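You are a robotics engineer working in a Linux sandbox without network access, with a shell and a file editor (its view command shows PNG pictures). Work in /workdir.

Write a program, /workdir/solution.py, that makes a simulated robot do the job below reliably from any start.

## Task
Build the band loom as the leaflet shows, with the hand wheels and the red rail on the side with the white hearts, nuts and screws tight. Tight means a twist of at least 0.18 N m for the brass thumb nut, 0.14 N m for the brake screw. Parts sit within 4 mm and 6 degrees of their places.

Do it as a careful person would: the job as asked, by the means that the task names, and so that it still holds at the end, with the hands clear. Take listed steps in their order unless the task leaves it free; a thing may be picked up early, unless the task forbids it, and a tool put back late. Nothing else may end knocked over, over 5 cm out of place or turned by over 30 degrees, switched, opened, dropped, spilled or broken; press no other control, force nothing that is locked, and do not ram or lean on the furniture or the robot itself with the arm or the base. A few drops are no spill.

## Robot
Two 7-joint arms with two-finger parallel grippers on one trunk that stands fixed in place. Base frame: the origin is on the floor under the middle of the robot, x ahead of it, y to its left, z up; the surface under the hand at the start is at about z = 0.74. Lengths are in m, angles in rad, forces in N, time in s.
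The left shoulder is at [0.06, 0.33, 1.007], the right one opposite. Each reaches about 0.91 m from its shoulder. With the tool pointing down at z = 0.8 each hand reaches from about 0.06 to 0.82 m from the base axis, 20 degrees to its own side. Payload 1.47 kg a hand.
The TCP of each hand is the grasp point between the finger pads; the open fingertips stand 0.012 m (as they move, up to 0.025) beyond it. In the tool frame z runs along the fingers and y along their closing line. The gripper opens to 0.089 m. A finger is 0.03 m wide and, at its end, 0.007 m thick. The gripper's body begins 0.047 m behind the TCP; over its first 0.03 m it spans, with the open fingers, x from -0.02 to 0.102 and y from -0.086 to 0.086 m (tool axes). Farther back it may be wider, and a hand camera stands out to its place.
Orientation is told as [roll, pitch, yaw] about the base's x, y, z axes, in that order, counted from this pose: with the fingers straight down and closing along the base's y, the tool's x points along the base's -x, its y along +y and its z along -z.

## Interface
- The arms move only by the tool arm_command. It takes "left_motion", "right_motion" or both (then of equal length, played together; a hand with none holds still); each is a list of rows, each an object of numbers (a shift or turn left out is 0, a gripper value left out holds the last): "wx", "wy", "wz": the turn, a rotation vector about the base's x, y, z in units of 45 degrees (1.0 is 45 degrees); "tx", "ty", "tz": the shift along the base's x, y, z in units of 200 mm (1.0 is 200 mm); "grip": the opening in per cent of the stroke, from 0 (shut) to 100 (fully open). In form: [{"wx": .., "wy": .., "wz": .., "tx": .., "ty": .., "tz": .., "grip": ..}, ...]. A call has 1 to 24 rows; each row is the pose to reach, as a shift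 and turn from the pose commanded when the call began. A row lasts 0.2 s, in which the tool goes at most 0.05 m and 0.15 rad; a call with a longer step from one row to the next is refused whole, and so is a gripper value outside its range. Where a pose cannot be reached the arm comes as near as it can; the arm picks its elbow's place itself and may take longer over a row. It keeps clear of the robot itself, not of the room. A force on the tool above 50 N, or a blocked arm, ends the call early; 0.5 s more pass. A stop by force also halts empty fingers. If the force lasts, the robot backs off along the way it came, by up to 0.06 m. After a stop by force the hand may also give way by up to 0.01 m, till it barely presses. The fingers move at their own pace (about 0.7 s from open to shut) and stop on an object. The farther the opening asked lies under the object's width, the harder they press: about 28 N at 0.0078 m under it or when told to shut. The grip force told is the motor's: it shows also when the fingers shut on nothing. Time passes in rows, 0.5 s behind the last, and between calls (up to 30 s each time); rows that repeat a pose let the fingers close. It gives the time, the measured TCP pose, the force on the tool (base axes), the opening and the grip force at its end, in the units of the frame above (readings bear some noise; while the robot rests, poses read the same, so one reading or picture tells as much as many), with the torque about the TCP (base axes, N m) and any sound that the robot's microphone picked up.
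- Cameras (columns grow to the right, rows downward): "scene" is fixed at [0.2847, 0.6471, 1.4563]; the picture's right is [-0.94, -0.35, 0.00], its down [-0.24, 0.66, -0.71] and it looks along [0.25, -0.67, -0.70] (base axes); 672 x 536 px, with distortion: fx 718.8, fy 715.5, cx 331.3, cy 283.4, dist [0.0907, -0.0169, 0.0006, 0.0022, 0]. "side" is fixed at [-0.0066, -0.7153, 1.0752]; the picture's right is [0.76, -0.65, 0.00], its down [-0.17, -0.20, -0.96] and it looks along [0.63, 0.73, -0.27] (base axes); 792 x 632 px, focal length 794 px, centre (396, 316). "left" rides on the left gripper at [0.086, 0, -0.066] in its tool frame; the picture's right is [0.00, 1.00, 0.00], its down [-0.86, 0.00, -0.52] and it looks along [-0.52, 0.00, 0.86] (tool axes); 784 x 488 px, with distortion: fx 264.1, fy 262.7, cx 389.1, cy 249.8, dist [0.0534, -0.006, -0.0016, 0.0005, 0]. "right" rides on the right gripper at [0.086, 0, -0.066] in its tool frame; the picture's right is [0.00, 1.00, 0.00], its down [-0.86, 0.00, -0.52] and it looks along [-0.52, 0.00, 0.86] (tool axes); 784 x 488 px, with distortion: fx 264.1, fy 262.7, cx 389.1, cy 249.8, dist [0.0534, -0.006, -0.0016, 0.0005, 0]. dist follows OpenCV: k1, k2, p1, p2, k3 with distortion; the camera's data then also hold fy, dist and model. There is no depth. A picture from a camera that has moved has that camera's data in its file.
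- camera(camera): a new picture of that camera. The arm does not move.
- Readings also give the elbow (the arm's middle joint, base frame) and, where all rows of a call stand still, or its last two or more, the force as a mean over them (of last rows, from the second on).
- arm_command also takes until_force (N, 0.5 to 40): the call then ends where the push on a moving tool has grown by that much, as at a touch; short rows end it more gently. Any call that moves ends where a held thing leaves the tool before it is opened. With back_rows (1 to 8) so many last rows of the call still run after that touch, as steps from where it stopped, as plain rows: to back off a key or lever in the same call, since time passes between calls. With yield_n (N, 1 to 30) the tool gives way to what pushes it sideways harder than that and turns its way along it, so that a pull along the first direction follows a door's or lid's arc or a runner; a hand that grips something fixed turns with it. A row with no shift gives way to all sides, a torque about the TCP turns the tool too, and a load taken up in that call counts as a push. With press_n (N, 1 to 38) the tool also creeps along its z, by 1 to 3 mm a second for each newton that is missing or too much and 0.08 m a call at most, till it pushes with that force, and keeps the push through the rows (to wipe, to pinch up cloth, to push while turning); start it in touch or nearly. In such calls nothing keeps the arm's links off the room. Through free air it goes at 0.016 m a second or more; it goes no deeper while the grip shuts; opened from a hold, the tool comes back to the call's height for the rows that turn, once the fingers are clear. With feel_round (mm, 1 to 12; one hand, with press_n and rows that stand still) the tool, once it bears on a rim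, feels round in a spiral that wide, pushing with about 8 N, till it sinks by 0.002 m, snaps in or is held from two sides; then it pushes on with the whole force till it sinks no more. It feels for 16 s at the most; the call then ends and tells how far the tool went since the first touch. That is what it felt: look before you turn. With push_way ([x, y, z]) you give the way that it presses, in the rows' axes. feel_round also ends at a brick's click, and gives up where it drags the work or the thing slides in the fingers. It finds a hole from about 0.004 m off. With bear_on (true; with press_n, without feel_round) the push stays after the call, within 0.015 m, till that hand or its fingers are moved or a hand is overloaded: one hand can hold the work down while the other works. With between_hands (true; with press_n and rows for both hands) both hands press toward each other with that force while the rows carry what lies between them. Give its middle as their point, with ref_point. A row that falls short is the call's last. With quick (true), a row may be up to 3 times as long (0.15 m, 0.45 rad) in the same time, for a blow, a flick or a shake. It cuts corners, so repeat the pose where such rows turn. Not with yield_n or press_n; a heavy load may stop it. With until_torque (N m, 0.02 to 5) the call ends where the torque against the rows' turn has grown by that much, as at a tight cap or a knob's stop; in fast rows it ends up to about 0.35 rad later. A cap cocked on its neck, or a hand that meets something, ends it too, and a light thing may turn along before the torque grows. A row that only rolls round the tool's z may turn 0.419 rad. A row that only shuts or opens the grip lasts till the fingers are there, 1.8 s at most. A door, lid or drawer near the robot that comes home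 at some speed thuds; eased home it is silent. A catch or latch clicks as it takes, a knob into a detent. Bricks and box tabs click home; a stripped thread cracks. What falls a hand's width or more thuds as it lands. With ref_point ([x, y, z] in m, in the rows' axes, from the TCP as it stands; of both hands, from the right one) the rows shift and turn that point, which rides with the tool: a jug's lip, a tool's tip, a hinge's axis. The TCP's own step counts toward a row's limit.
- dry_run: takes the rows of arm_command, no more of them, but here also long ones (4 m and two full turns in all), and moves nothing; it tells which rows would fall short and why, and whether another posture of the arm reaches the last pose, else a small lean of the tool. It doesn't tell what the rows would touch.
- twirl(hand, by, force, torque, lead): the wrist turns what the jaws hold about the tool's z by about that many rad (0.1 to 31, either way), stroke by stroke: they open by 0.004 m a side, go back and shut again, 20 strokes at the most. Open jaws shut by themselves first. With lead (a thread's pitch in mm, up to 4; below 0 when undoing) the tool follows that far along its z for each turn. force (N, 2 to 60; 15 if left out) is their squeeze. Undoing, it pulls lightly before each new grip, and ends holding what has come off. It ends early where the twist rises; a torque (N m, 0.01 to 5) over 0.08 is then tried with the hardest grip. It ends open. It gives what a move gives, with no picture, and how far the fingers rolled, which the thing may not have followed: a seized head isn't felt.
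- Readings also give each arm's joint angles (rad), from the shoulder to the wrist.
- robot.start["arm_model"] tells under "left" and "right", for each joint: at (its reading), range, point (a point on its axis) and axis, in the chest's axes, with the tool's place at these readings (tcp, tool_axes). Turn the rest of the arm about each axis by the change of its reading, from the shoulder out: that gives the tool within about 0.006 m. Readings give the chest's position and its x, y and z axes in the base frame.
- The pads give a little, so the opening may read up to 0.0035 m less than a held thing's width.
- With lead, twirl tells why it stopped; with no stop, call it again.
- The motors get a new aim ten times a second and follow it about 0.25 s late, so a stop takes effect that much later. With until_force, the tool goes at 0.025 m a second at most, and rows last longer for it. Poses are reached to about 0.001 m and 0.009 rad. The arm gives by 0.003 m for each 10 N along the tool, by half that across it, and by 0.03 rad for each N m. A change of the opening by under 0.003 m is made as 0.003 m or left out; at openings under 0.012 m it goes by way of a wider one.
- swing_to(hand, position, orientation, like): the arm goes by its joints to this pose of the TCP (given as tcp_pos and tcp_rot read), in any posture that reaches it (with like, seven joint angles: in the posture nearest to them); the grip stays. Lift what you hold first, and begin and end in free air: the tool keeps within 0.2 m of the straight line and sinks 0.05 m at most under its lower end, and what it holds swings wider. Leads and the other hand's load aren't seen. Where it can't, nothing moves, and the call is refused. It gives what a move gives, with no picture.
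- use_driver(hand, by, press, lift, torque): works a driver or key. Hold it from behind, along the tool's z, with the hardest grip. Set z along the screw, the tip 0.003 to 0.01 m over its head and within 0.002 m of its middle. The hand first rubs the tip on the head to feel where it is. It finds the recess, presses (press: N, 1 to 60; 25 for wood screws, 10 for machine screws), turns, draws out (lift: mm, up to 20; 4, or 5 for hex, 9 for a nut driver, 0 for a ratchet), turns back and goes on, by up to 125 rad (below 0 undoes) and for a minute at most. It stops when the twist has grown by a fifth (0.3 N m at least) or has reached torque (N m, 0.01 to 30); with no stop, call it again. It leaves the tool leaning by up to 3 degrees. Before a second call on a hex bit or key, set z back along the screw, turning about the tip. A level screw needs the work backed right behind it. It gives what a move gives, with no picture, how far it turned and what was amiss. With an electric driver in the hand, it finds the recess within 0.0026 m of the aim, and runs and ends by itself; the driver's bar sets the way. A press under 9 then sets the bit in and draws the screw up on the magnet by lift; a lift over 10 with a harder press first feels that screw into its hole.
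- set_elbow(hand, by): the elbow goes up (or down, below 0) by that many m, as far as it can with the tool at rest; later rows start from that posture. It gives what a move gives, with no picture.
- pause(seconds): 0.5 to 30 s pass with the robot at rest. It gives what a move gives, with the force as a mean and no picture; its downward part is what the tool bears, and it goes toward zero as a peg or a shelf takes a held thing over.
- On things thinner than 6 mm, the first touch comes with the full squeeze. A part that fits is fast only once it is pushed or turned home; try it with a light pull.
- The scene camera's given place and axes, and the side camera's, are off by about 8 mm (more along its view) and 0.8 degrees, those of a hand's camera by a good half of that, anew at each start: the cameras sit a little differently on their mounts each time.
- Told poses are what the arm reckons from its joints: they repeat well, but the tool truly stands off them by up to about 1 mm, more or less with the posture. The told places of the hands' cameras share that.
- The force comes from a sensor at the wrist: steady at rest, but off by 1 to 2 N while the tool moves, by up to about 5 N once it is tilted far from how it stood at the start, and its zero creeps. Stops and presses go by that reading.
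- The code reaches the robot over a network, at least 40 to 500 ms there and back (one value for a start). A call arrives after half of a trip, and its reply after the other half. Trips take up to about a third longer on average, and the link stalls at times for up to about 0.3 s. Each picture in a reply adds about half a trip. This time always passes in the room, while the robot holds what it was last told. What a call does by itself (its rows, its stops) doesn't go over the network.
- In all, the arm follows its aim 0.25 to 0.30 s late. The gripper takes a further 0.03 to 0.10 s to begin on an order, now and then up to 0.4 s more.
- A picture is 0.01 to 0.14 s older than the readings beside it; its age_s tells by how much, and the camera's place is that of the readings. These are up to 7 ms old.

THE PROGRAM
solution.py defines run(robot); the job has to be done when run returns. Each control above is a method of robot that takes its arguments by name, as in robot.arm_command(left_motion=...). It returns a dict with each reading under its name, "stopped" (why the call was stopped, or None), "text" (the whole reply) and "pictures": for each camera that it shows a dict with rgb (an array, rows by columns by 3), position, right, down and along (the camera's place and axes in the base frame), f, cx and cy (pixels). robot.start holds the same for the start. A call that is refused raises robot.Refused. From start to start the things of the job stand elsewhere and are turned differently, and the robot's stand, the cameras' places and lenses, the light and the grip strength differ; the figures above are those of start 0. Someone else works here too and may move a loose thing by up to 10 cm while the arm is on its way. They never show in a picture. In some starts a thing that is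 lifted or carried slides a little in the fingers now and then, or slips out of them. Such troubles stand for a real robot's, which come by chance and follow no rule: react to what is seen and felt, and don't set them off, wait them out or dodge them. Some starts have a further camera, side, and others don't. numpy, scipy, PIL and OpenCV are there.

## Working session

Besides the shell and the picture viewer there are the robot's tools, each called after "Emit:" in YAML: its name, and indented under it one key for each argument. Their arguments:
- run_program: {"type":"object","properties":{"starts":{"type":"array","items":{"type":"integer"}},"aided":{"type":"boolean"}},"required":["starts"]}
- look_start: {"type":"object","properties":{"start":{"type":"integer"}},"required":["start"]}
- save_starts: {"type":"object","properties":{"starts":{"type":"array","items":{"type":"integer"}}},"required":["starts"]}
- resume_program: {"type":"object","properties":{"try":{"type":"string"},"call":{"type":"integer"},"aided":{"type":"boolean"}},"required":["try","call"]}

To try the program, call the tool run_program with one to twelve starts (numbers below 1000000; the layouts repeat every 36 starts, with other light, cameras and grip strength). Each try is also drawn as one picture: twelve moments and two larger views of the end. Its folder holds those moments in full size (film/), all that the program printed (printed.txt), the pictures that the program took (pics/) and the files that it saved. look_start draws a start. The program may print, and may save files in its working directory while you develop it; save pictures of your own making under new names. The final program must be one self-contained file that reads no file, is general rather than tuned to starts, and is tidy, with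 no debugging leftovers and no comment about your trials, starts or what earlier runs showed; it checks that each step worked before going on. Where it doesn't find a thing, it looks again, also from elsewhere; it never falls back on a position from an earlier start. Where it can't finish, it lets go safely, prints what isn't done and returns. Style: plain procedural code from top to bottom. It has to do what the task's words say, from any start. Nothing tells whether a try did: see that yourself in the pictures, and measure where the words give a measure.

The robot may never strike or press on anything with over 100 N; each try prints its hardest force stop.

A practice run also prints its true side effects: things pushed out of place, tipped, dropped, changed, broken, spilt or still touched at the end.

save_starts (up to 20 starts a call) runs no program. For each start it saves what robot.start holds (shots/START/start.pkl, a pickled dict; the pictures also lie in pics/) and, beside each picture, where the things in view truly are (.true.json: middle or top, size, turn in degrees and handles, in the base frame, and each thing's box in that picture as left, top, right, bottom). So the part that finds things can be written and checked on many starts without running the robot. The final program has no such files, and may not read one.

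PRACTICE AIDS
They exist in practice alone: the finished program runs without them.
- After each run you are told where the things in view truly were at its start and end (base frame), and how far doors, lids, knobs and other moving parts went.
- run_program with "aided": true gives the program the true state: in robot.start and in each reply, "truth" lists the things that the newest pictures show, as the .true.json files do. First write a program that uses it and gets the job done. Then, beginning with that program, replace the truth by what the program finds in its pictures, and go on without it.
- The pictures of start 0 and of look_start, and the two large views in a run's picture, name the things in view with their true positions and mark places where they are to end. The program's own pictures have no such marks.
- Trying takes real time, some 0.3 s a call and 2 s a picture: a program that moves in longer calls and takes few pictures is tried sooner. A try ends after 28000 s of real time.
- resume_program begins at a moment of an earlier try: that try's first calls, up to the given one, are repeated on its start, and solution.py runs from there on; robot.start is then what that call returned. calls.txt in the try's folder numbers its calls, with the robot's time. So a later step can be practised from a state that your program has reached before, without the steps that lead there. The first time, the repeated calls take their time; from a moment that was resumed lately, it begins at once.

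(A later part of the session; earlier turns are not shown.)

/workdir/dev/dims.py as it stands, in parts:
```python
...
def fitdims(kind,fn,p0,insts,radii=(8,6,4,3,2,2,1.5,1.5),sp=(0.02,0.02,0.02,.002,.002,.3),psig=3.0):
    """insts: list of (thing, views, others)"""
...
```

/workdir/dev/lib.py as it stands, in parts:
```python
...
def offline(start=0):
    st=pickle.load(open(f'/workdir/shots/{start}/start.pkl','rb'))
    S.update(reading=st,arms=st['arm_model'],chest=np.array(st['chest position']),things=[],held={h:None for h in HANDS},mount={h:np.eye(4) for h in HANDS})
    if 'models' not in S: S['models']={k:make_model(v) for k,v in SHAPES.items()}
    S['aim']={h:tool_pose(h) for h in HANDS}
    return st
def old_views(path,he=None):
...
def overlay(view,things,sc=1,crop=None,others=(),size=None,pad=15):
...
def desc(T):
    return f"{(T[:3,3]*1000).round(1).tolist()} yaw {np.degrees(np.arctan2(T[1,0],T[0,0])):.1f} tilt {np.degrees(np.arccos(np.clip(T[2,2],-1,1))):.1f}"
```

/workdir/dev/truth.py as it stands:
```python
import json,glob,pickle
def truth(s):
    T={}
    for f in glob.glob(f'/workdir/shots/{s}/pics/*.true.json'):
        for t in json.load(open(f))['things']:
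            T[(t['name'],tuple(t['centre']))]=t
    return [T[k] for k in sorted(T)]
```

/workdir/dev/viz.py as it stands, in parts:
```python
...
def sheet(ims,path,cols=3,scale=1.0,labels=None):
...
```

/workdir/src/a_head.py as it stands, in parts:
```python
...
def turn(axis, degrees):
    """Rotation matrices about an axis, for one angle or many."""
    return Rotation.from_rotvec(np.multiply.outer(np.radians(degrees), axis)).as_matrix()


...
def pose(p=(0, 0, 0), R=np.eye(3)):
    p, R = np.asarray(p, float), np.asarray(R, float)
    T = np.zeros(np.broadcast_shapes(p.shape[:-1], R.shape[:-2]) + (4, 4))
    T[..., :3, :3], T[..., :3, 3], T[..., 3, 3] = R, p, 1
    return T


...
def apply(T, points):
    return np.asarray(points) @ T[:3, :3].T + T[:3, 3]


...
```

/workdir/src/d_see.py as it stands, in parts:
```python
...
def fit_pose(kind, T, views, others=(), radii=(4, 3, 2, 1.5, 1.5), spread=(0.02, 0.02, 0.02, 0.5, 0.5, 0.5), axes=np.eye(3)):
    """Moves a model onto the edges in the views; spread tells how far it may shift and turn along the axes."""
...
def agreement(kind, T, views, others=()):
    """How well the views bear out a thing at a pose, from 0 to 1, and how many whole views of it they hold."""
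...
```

View /workdir/pics/a.png

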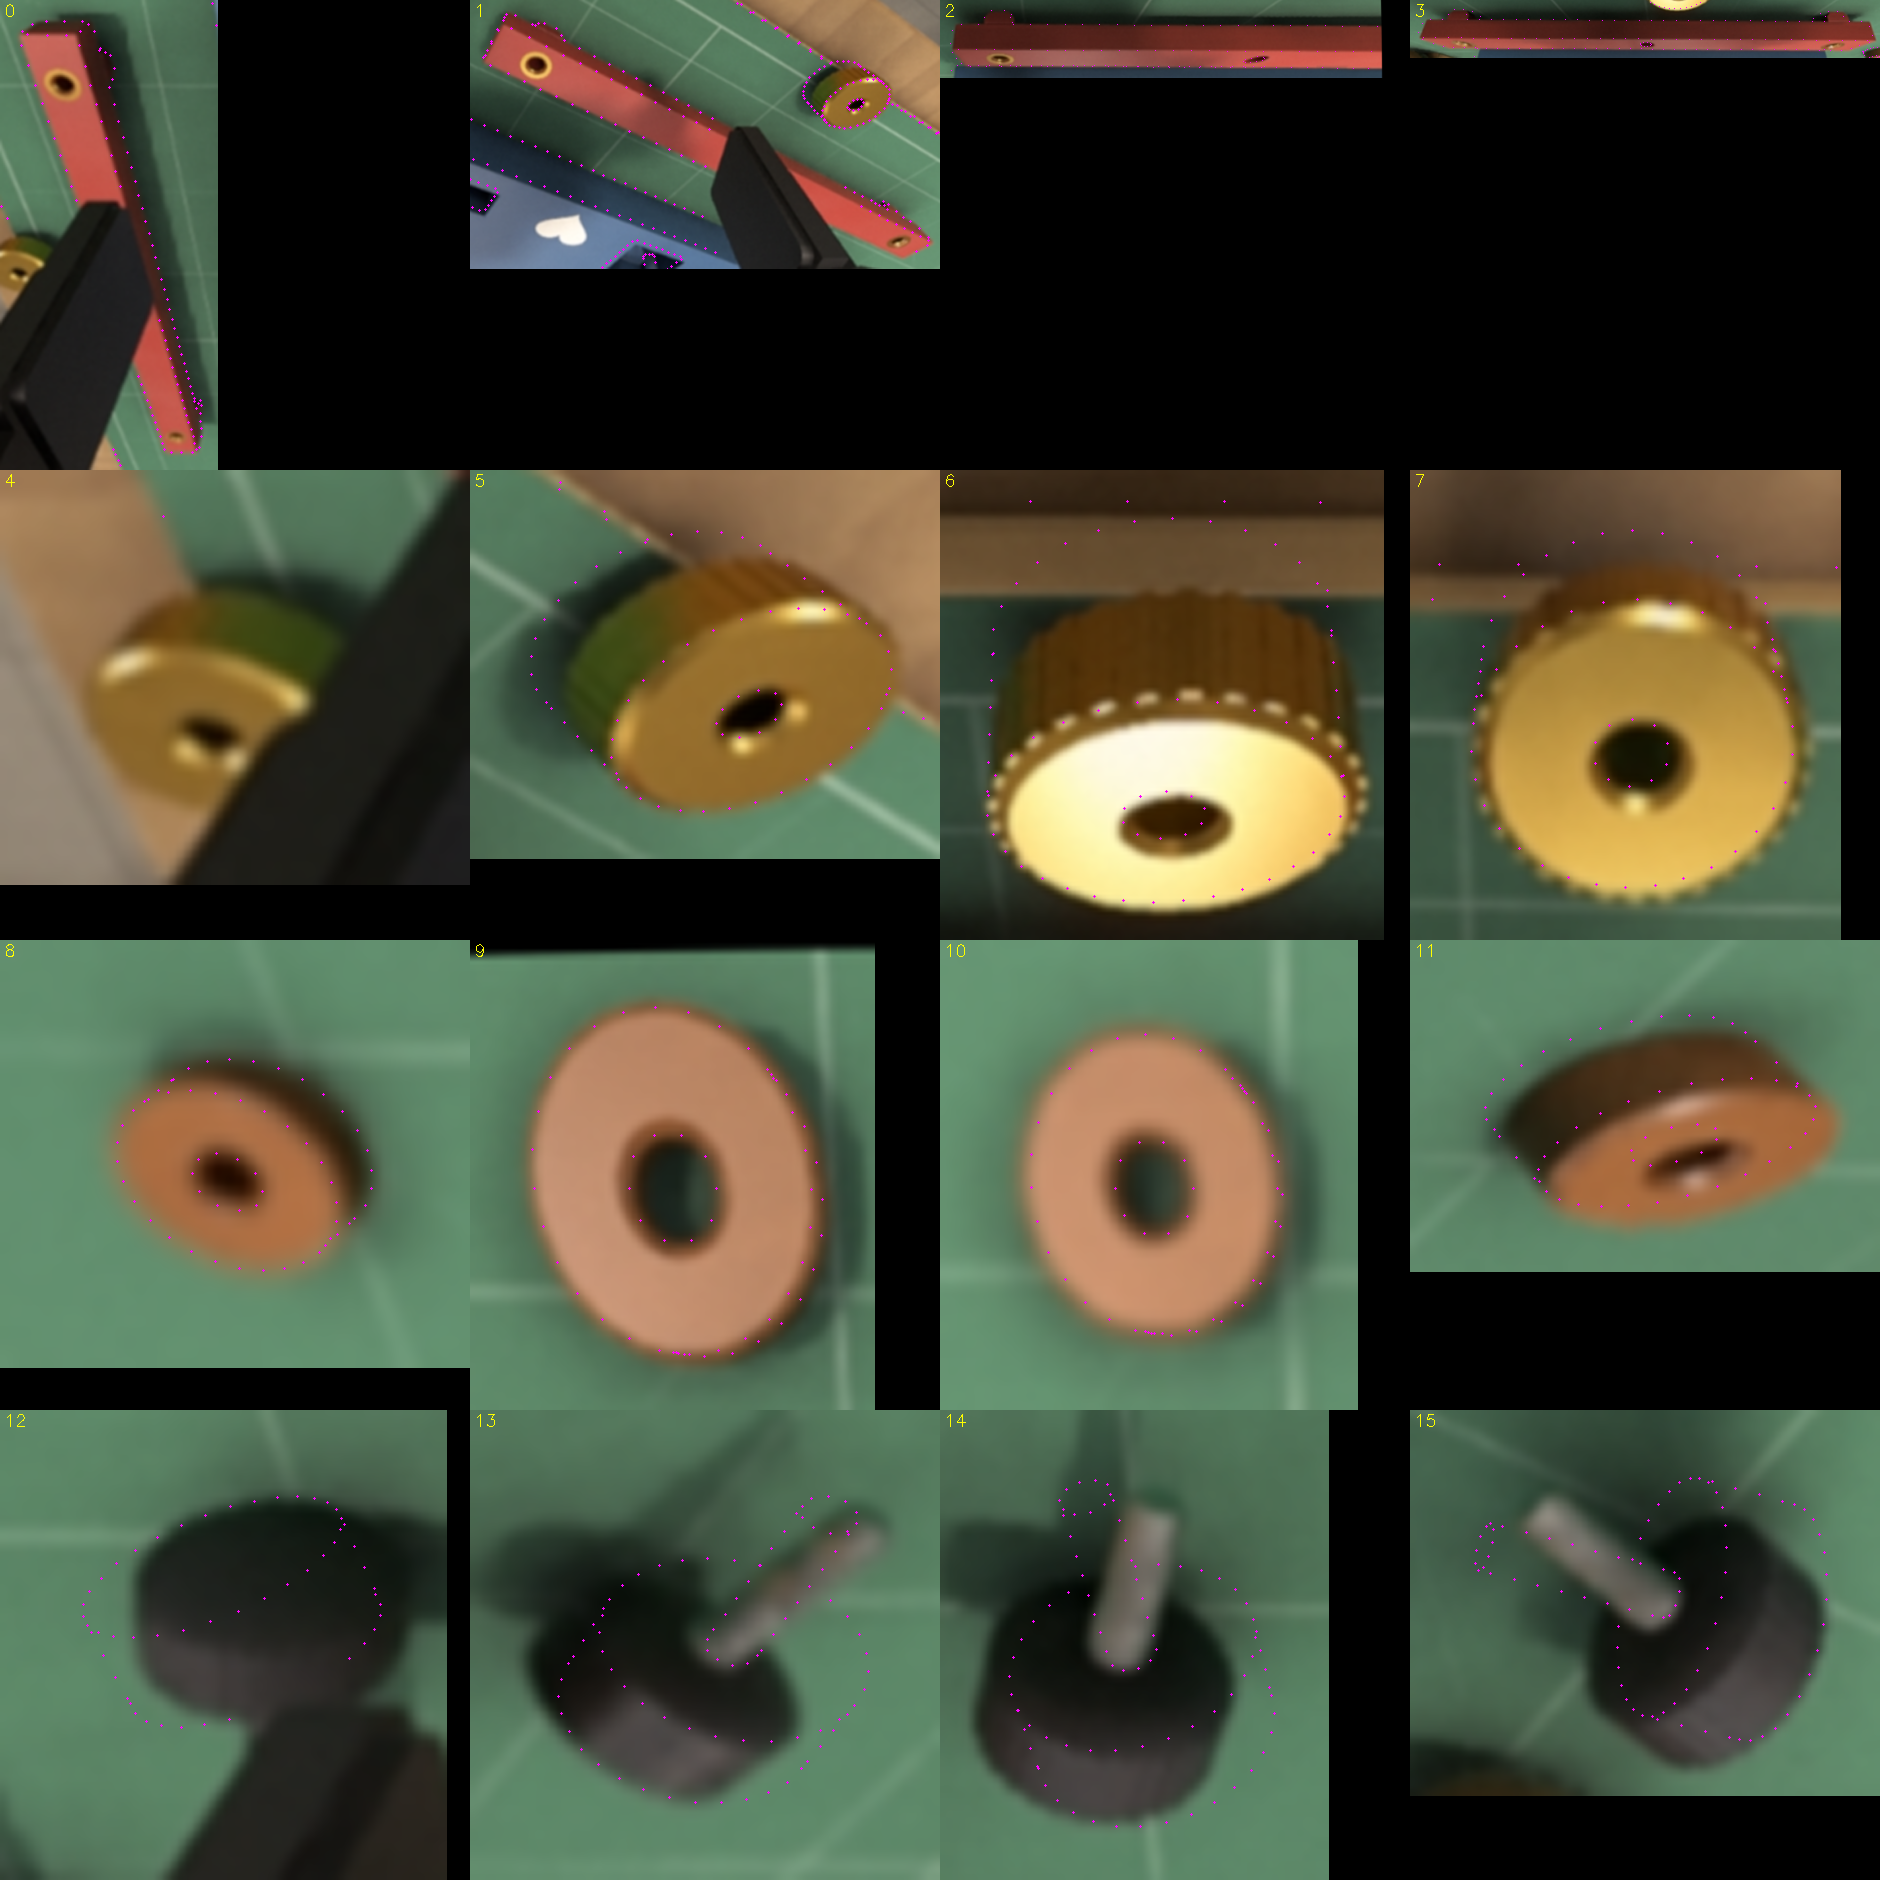

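```bash
cd /workdir/dev; python3 - <<'E'
from truth import truth
import collections
D=collections.defaultdict(list)
for s in range(36):
    T=truth(s)
    for t in T:
        if t['tilt']>1 and t['name'] not in('warp beam','cloth beam'):
            D[t['name']].append((s,t['tilt'],t['foot_top_z'][0]))
        if t['name'] in('warp beam','cloth beam') and (t['tilt']!=90 or abs(t['yaw']+90)>1): print(s,t)
        if t['name']=='rigid heddle' and (abs(t['yaw']+90)>1): print(s,t)
for k,v in D.items(): print(k,v,'\n')
E
cat > t5.py <<'E'
from dims import *
offline()
V=old_views('/workdir/runs/005_start0/shots.pkl','/workdir/dev/he0r.npy')[:22]
W=[V[i] for i in (10,11,13,14,15,16,17)]
rng=np.random.default_rng(0); out=[]
for k in range(60):
    P=fit_pose('screw',pose(np.array((.389,-.33,.760))+rng.normal(0,.004,3)*[1,1,.3],turn(Z,-160+rng.normal(0,15))@turn(X,90+rng.normal(0,8))),W,radii=(8,6,4,3,2,2))
    out.append((agreement('screw',P,W)[0],k,P))
out.sort(key=lambda a:-a[0])
for o in out[:4]: print(o[0],desc(o[2]))
t=dict(kind='screw',pose=out[0][2]); th=[t]
fitdims('screw',lambda r,h,q,e:dict(colour='black',drums=[(r,h,16,0,0),(q,e,h,0,0)]),dict(r=13,h=6,q=2.8,e=-16),[(t,W,th)],radii=(4,4,3,3,2,2,1.5),sp=(.02,.02,.02,.3,.3,.3))
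sheet([overlay(V[i],th,crop=t,size=400,pad=10) for i in (11,15,16,17)],'/workdir/pics/a.png',4)
E
python3 t5.py
```

```text
brake screw [(0, 90, 0.748), (1, 90, 0.748), (2, 90, 0.748), (3, 90, 0.745), (4, 90, 0.748), (5, 90, 0.748), (6, 90, 0.748), (7, 90, 0.748), (8, 90, 0.744), (9, 90, 0.747), (10, 90, 0.748), (11, 90, 0.748), (12, 180, 0.748), (13, 90, 0.748), (14, 90, 0.748), (15, 90, 0.748), (16, 90, 0.748), (17, 90, 0.748), (18, 90, 0.748), (19, 90, 0.748), (20, 90, 0.748), (21, 8, 0.749), (22, 90, 0.748), (23, 90, 0.748), (24, 90, 0.748), (25, 90, 0.748), (26, 90, 0.748), (27, 90, 0.748), (28, 90, 0.748), (29, 90, 0.748), (30, 90, 0.745), (31, 90, 0.744), (32, 90, 0.748), (33, 90, 0.748), (34, 90, 0.748), (35, 90, 0.748)] 

notched post [(1, 90, 0.74), (2, 90, 0.74), (2, 90, 0.74), (3, 90, 0.74), (7, 90, 0.74), (8, 90, 0.74), (9, 90, 0.74), (9, 90, 0.74), (20, 90, 0.74), (25, 90, 0.74), (26, 90, 0.74), (30, 90, 0.74), (30, 90, 0.74), (32, 90, 0.74)] 

plain rail [(1, 2, 0.739), (17, 3, 0.739), (18, 2, 0.739), (21, 2, 0.739), (30, 4, 0.739)] 

grooved post [(3, 90, 0.74), (6, 90, 0.74), (9, 90, 0.74), (12, 63, 0.739), (15, 90, 0.74), (16, 90, 0.74), (18, 90, 0.74), (29, 90, 0.74), (33, 90, 0.74)] 

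brass thumb nut [(5, 40, 0.735), (6, 39, 0.735), (8, 51, 0.736), (8, 13, 0.738), (12, 90, 0.736), (14, 14, 0.737), (15, 36, 0.736), (16, 15, 0.737), (19, 13, 0.738)] 

wooden washer [(8, 21, 0.738), (19, 37, 0.737), (24, 33, 0.737), (26, 31, 0.738), (33, 38, 0.74)] 

0.580432481415358 [388.5, -330.5, 760.0] yaw 166.7 tilt 92.7
0.5649955937849251 [388.6, -330.5, 760.0] yaw 167.6 tilt 93.0
0.554134513602403 [388.2, -330.5, 760.3] yaw 164.9 tilt 94.0
0.5497562666530931 [388.8, -330.6, 760.0] yaw 168.2 tilt 92.7
screw r=12.55(0.08) h=7.10(0.21) q=2.73(0.12) e=-14.41(0.34) med 0.35
    [388.5, -330.3, 760.0] yaw 165.9 tilt 89.7 [0.69 6.7 ]
```

View /workdir/pics/a.png

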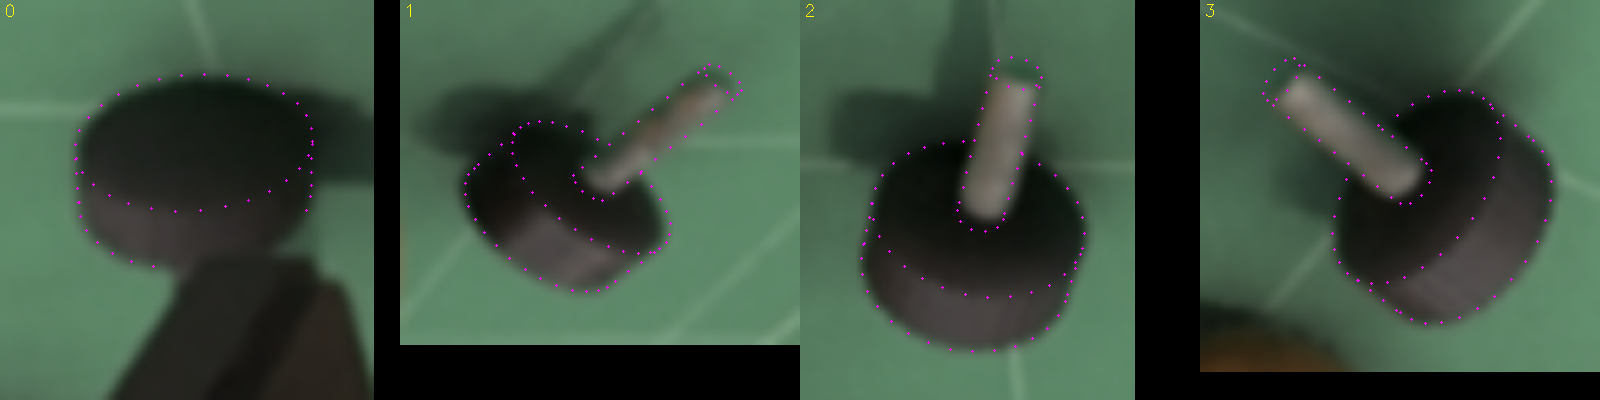

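```bash
cd /workdir/dev; cat > t6.py <<'E'
from dims import *
offline()
V=old_views('/workdir/runs/005_start0/shots.pkl','/workdir/dev/he0r.npy')[:22]
V4=old_views('/workdir/runs/004_start0/shots.pkl','/workdir/dev/he0r.npy')
sheet([np.clip(v['rgb'],0,255) for v in V4],'/workdir/pics/a.png',4,0.6)
for i,v in enumerate(V4): print(i,desc(v['tool']))
E
python3 t6.py
```

```text
0 [499.6, -19.7, 949.7] yaw 179.9 tilt 179.8
1 [479.6, -20.7, 949.4] yaw 179.9 tilt 154.8
2 [499.9, -100.5, 929.5] yaw 180.0 tilt 164.9
3 [499.9, 52.6, 930.1] yaw 180.0 tilt 164.9
4 [550.8, -30.0, 929.7] yaw 179.5 tilt 155.0
5 [660.1, -47.5, 949.6] yaw 179.8 tilt 154.9
6 [700.4, -68.3, 959.9] yaw 179.8 tilt 165.3
7 [700.6, -10.2, 960.6] yaw 179.9 tilt 165.2
8 [680.4, -109.6, 910.1] yaw 179.7 tilt 164.9
9 [680.6, -18.1, 910.2] yaw 179.7 tilt 164.9
10 [600.1, -68.8, 949.5] yaw 179.8 tilt 179.7
```

View /workdir/pics/a.png

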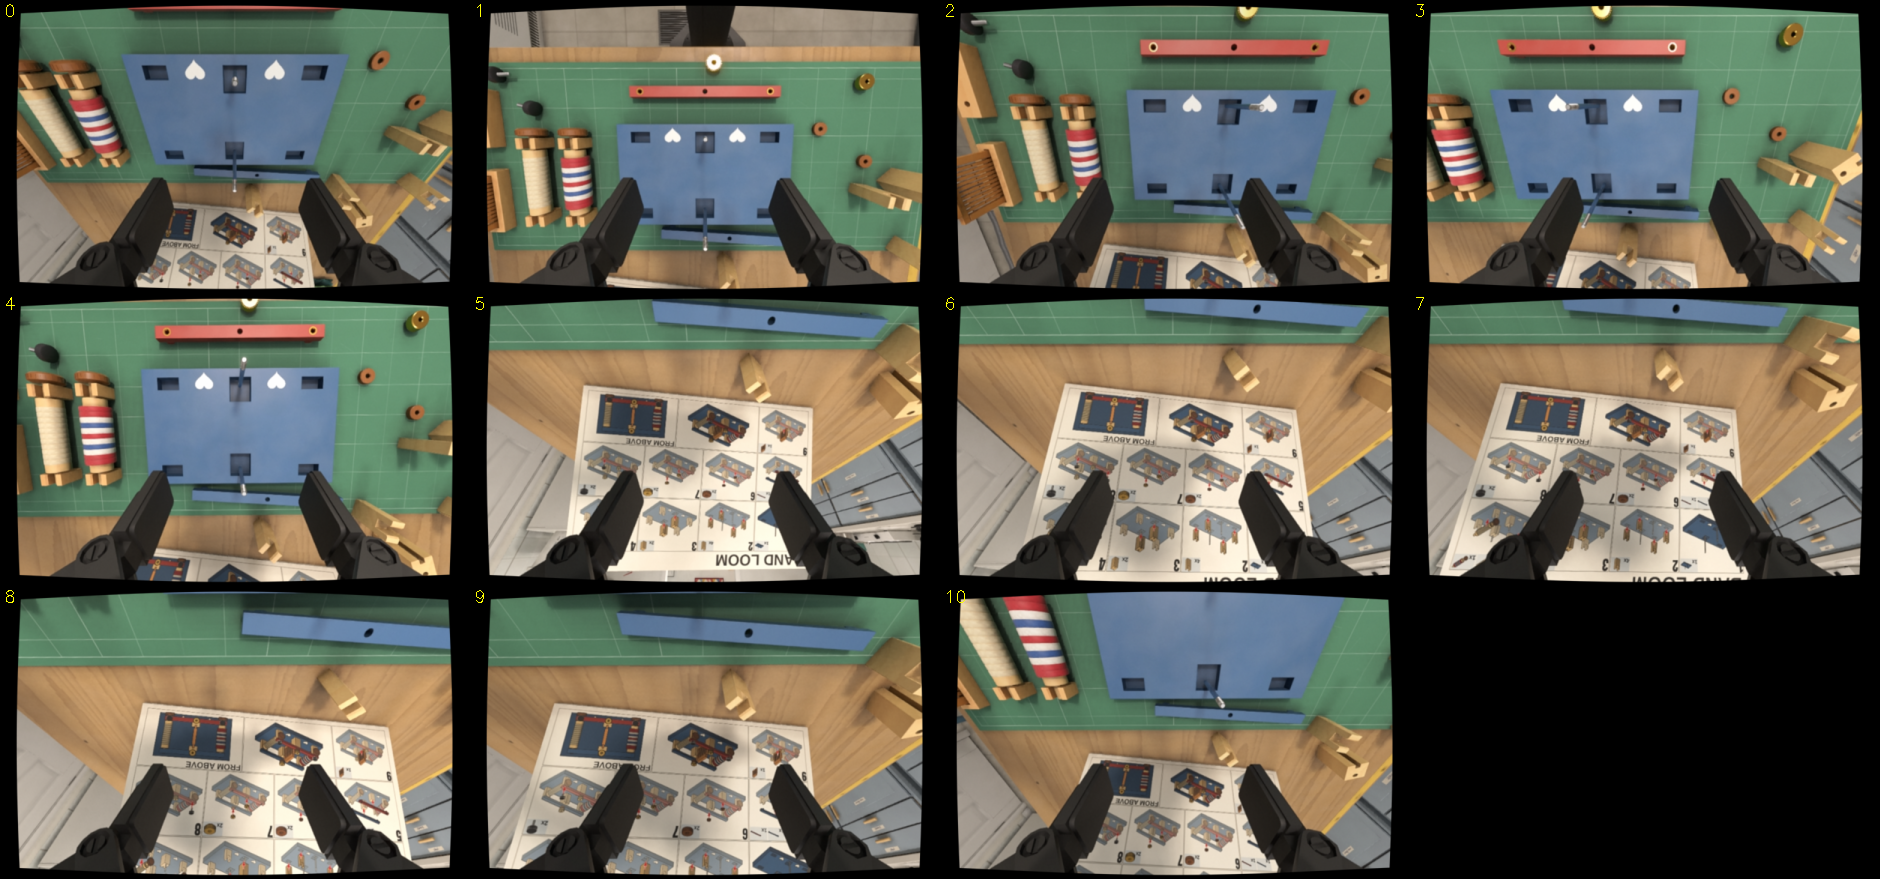

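```bash
cd /workdir/dev; cat > t6.py <<'E'
from dims import *
offline()
V=old_views('/workdir/runs/005_start0/shots.pkl','/workdir/dev/he0r.npy')[:22]
V4=old_views('/workdir/runs/004_start0/shots.pkl','/workdir/dev/he0r.npy')
W=V4[5:]+[V[i] for i in (0,1,6,7,19,20)]
out=[]
rng=np.random.default_rng(0)
for k in range(150):
    R=turn(Z,rng.uniform(-12,0))@turn(Y,rng.uniform(20,45))
    foot=np.array([.745+rng.normal(0,.01),-.06+rng.normal(0,.02),.741])
    P=fit_pose('leaflet',pose(foot+R[:,2]*.148,R),W,radii=(25,20,15,10,6,4,3),spread=(.02,.02,.02,.02,.1,.1))
    out.append((agreement('leaflet',P,W)[0],k,P))
out.sort(key=lambda a:-a[0])
for o in out[:4]: print(o[0],desc(o[2]))
t=dict(kind='leaflet',pose=out[0][2]); th=[t]
fitdims('leaflet',lambda a,b:dict(colour='white',boxes=[(-1,1,-a,a,-b,b)]),dict(a=210,b=148),[(t,W,th)],radii=(8,6,4,4,3,3,2,2,1.5),sp=(.02,.02,.02,.3,.3,.3),psig=10)
print(apply(t['pose'],[(0,0,-.148),(0,0,.148)]))
sheet([overlay(v,th,sc=1.2) for v in (V4[5],V4[7],V[19],V[7],V[14],V[15])],'/workdir/pics/a.png',2)
E
python3 t6.py
```

```text
0.6673123957582651 [828.0, -52.2, 872.7] yaw -7.6 tilt 29.5
0.6670433416080039 [827.7, -52.3, 872.8] yaw -7.5 tilt 29.4
0.6667719884688166 [827.8, -52.3, 872.7] yaw -7.5 tilt 29.4
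0.666562086235133 [827.8, -52.2, 872.7] yaw -7.6 tilt 29.4
leaflet a=210.78(0.21) b=150.70(0.19) med 0.29
    [830.5, -53.0, 874.0] yaw -7.4 tilt 29.9 [0.75 5.68]
[[ 0.7573 -0.0438  0.7457]
 [ 0.9038 -0.0622  1.0022]]
```

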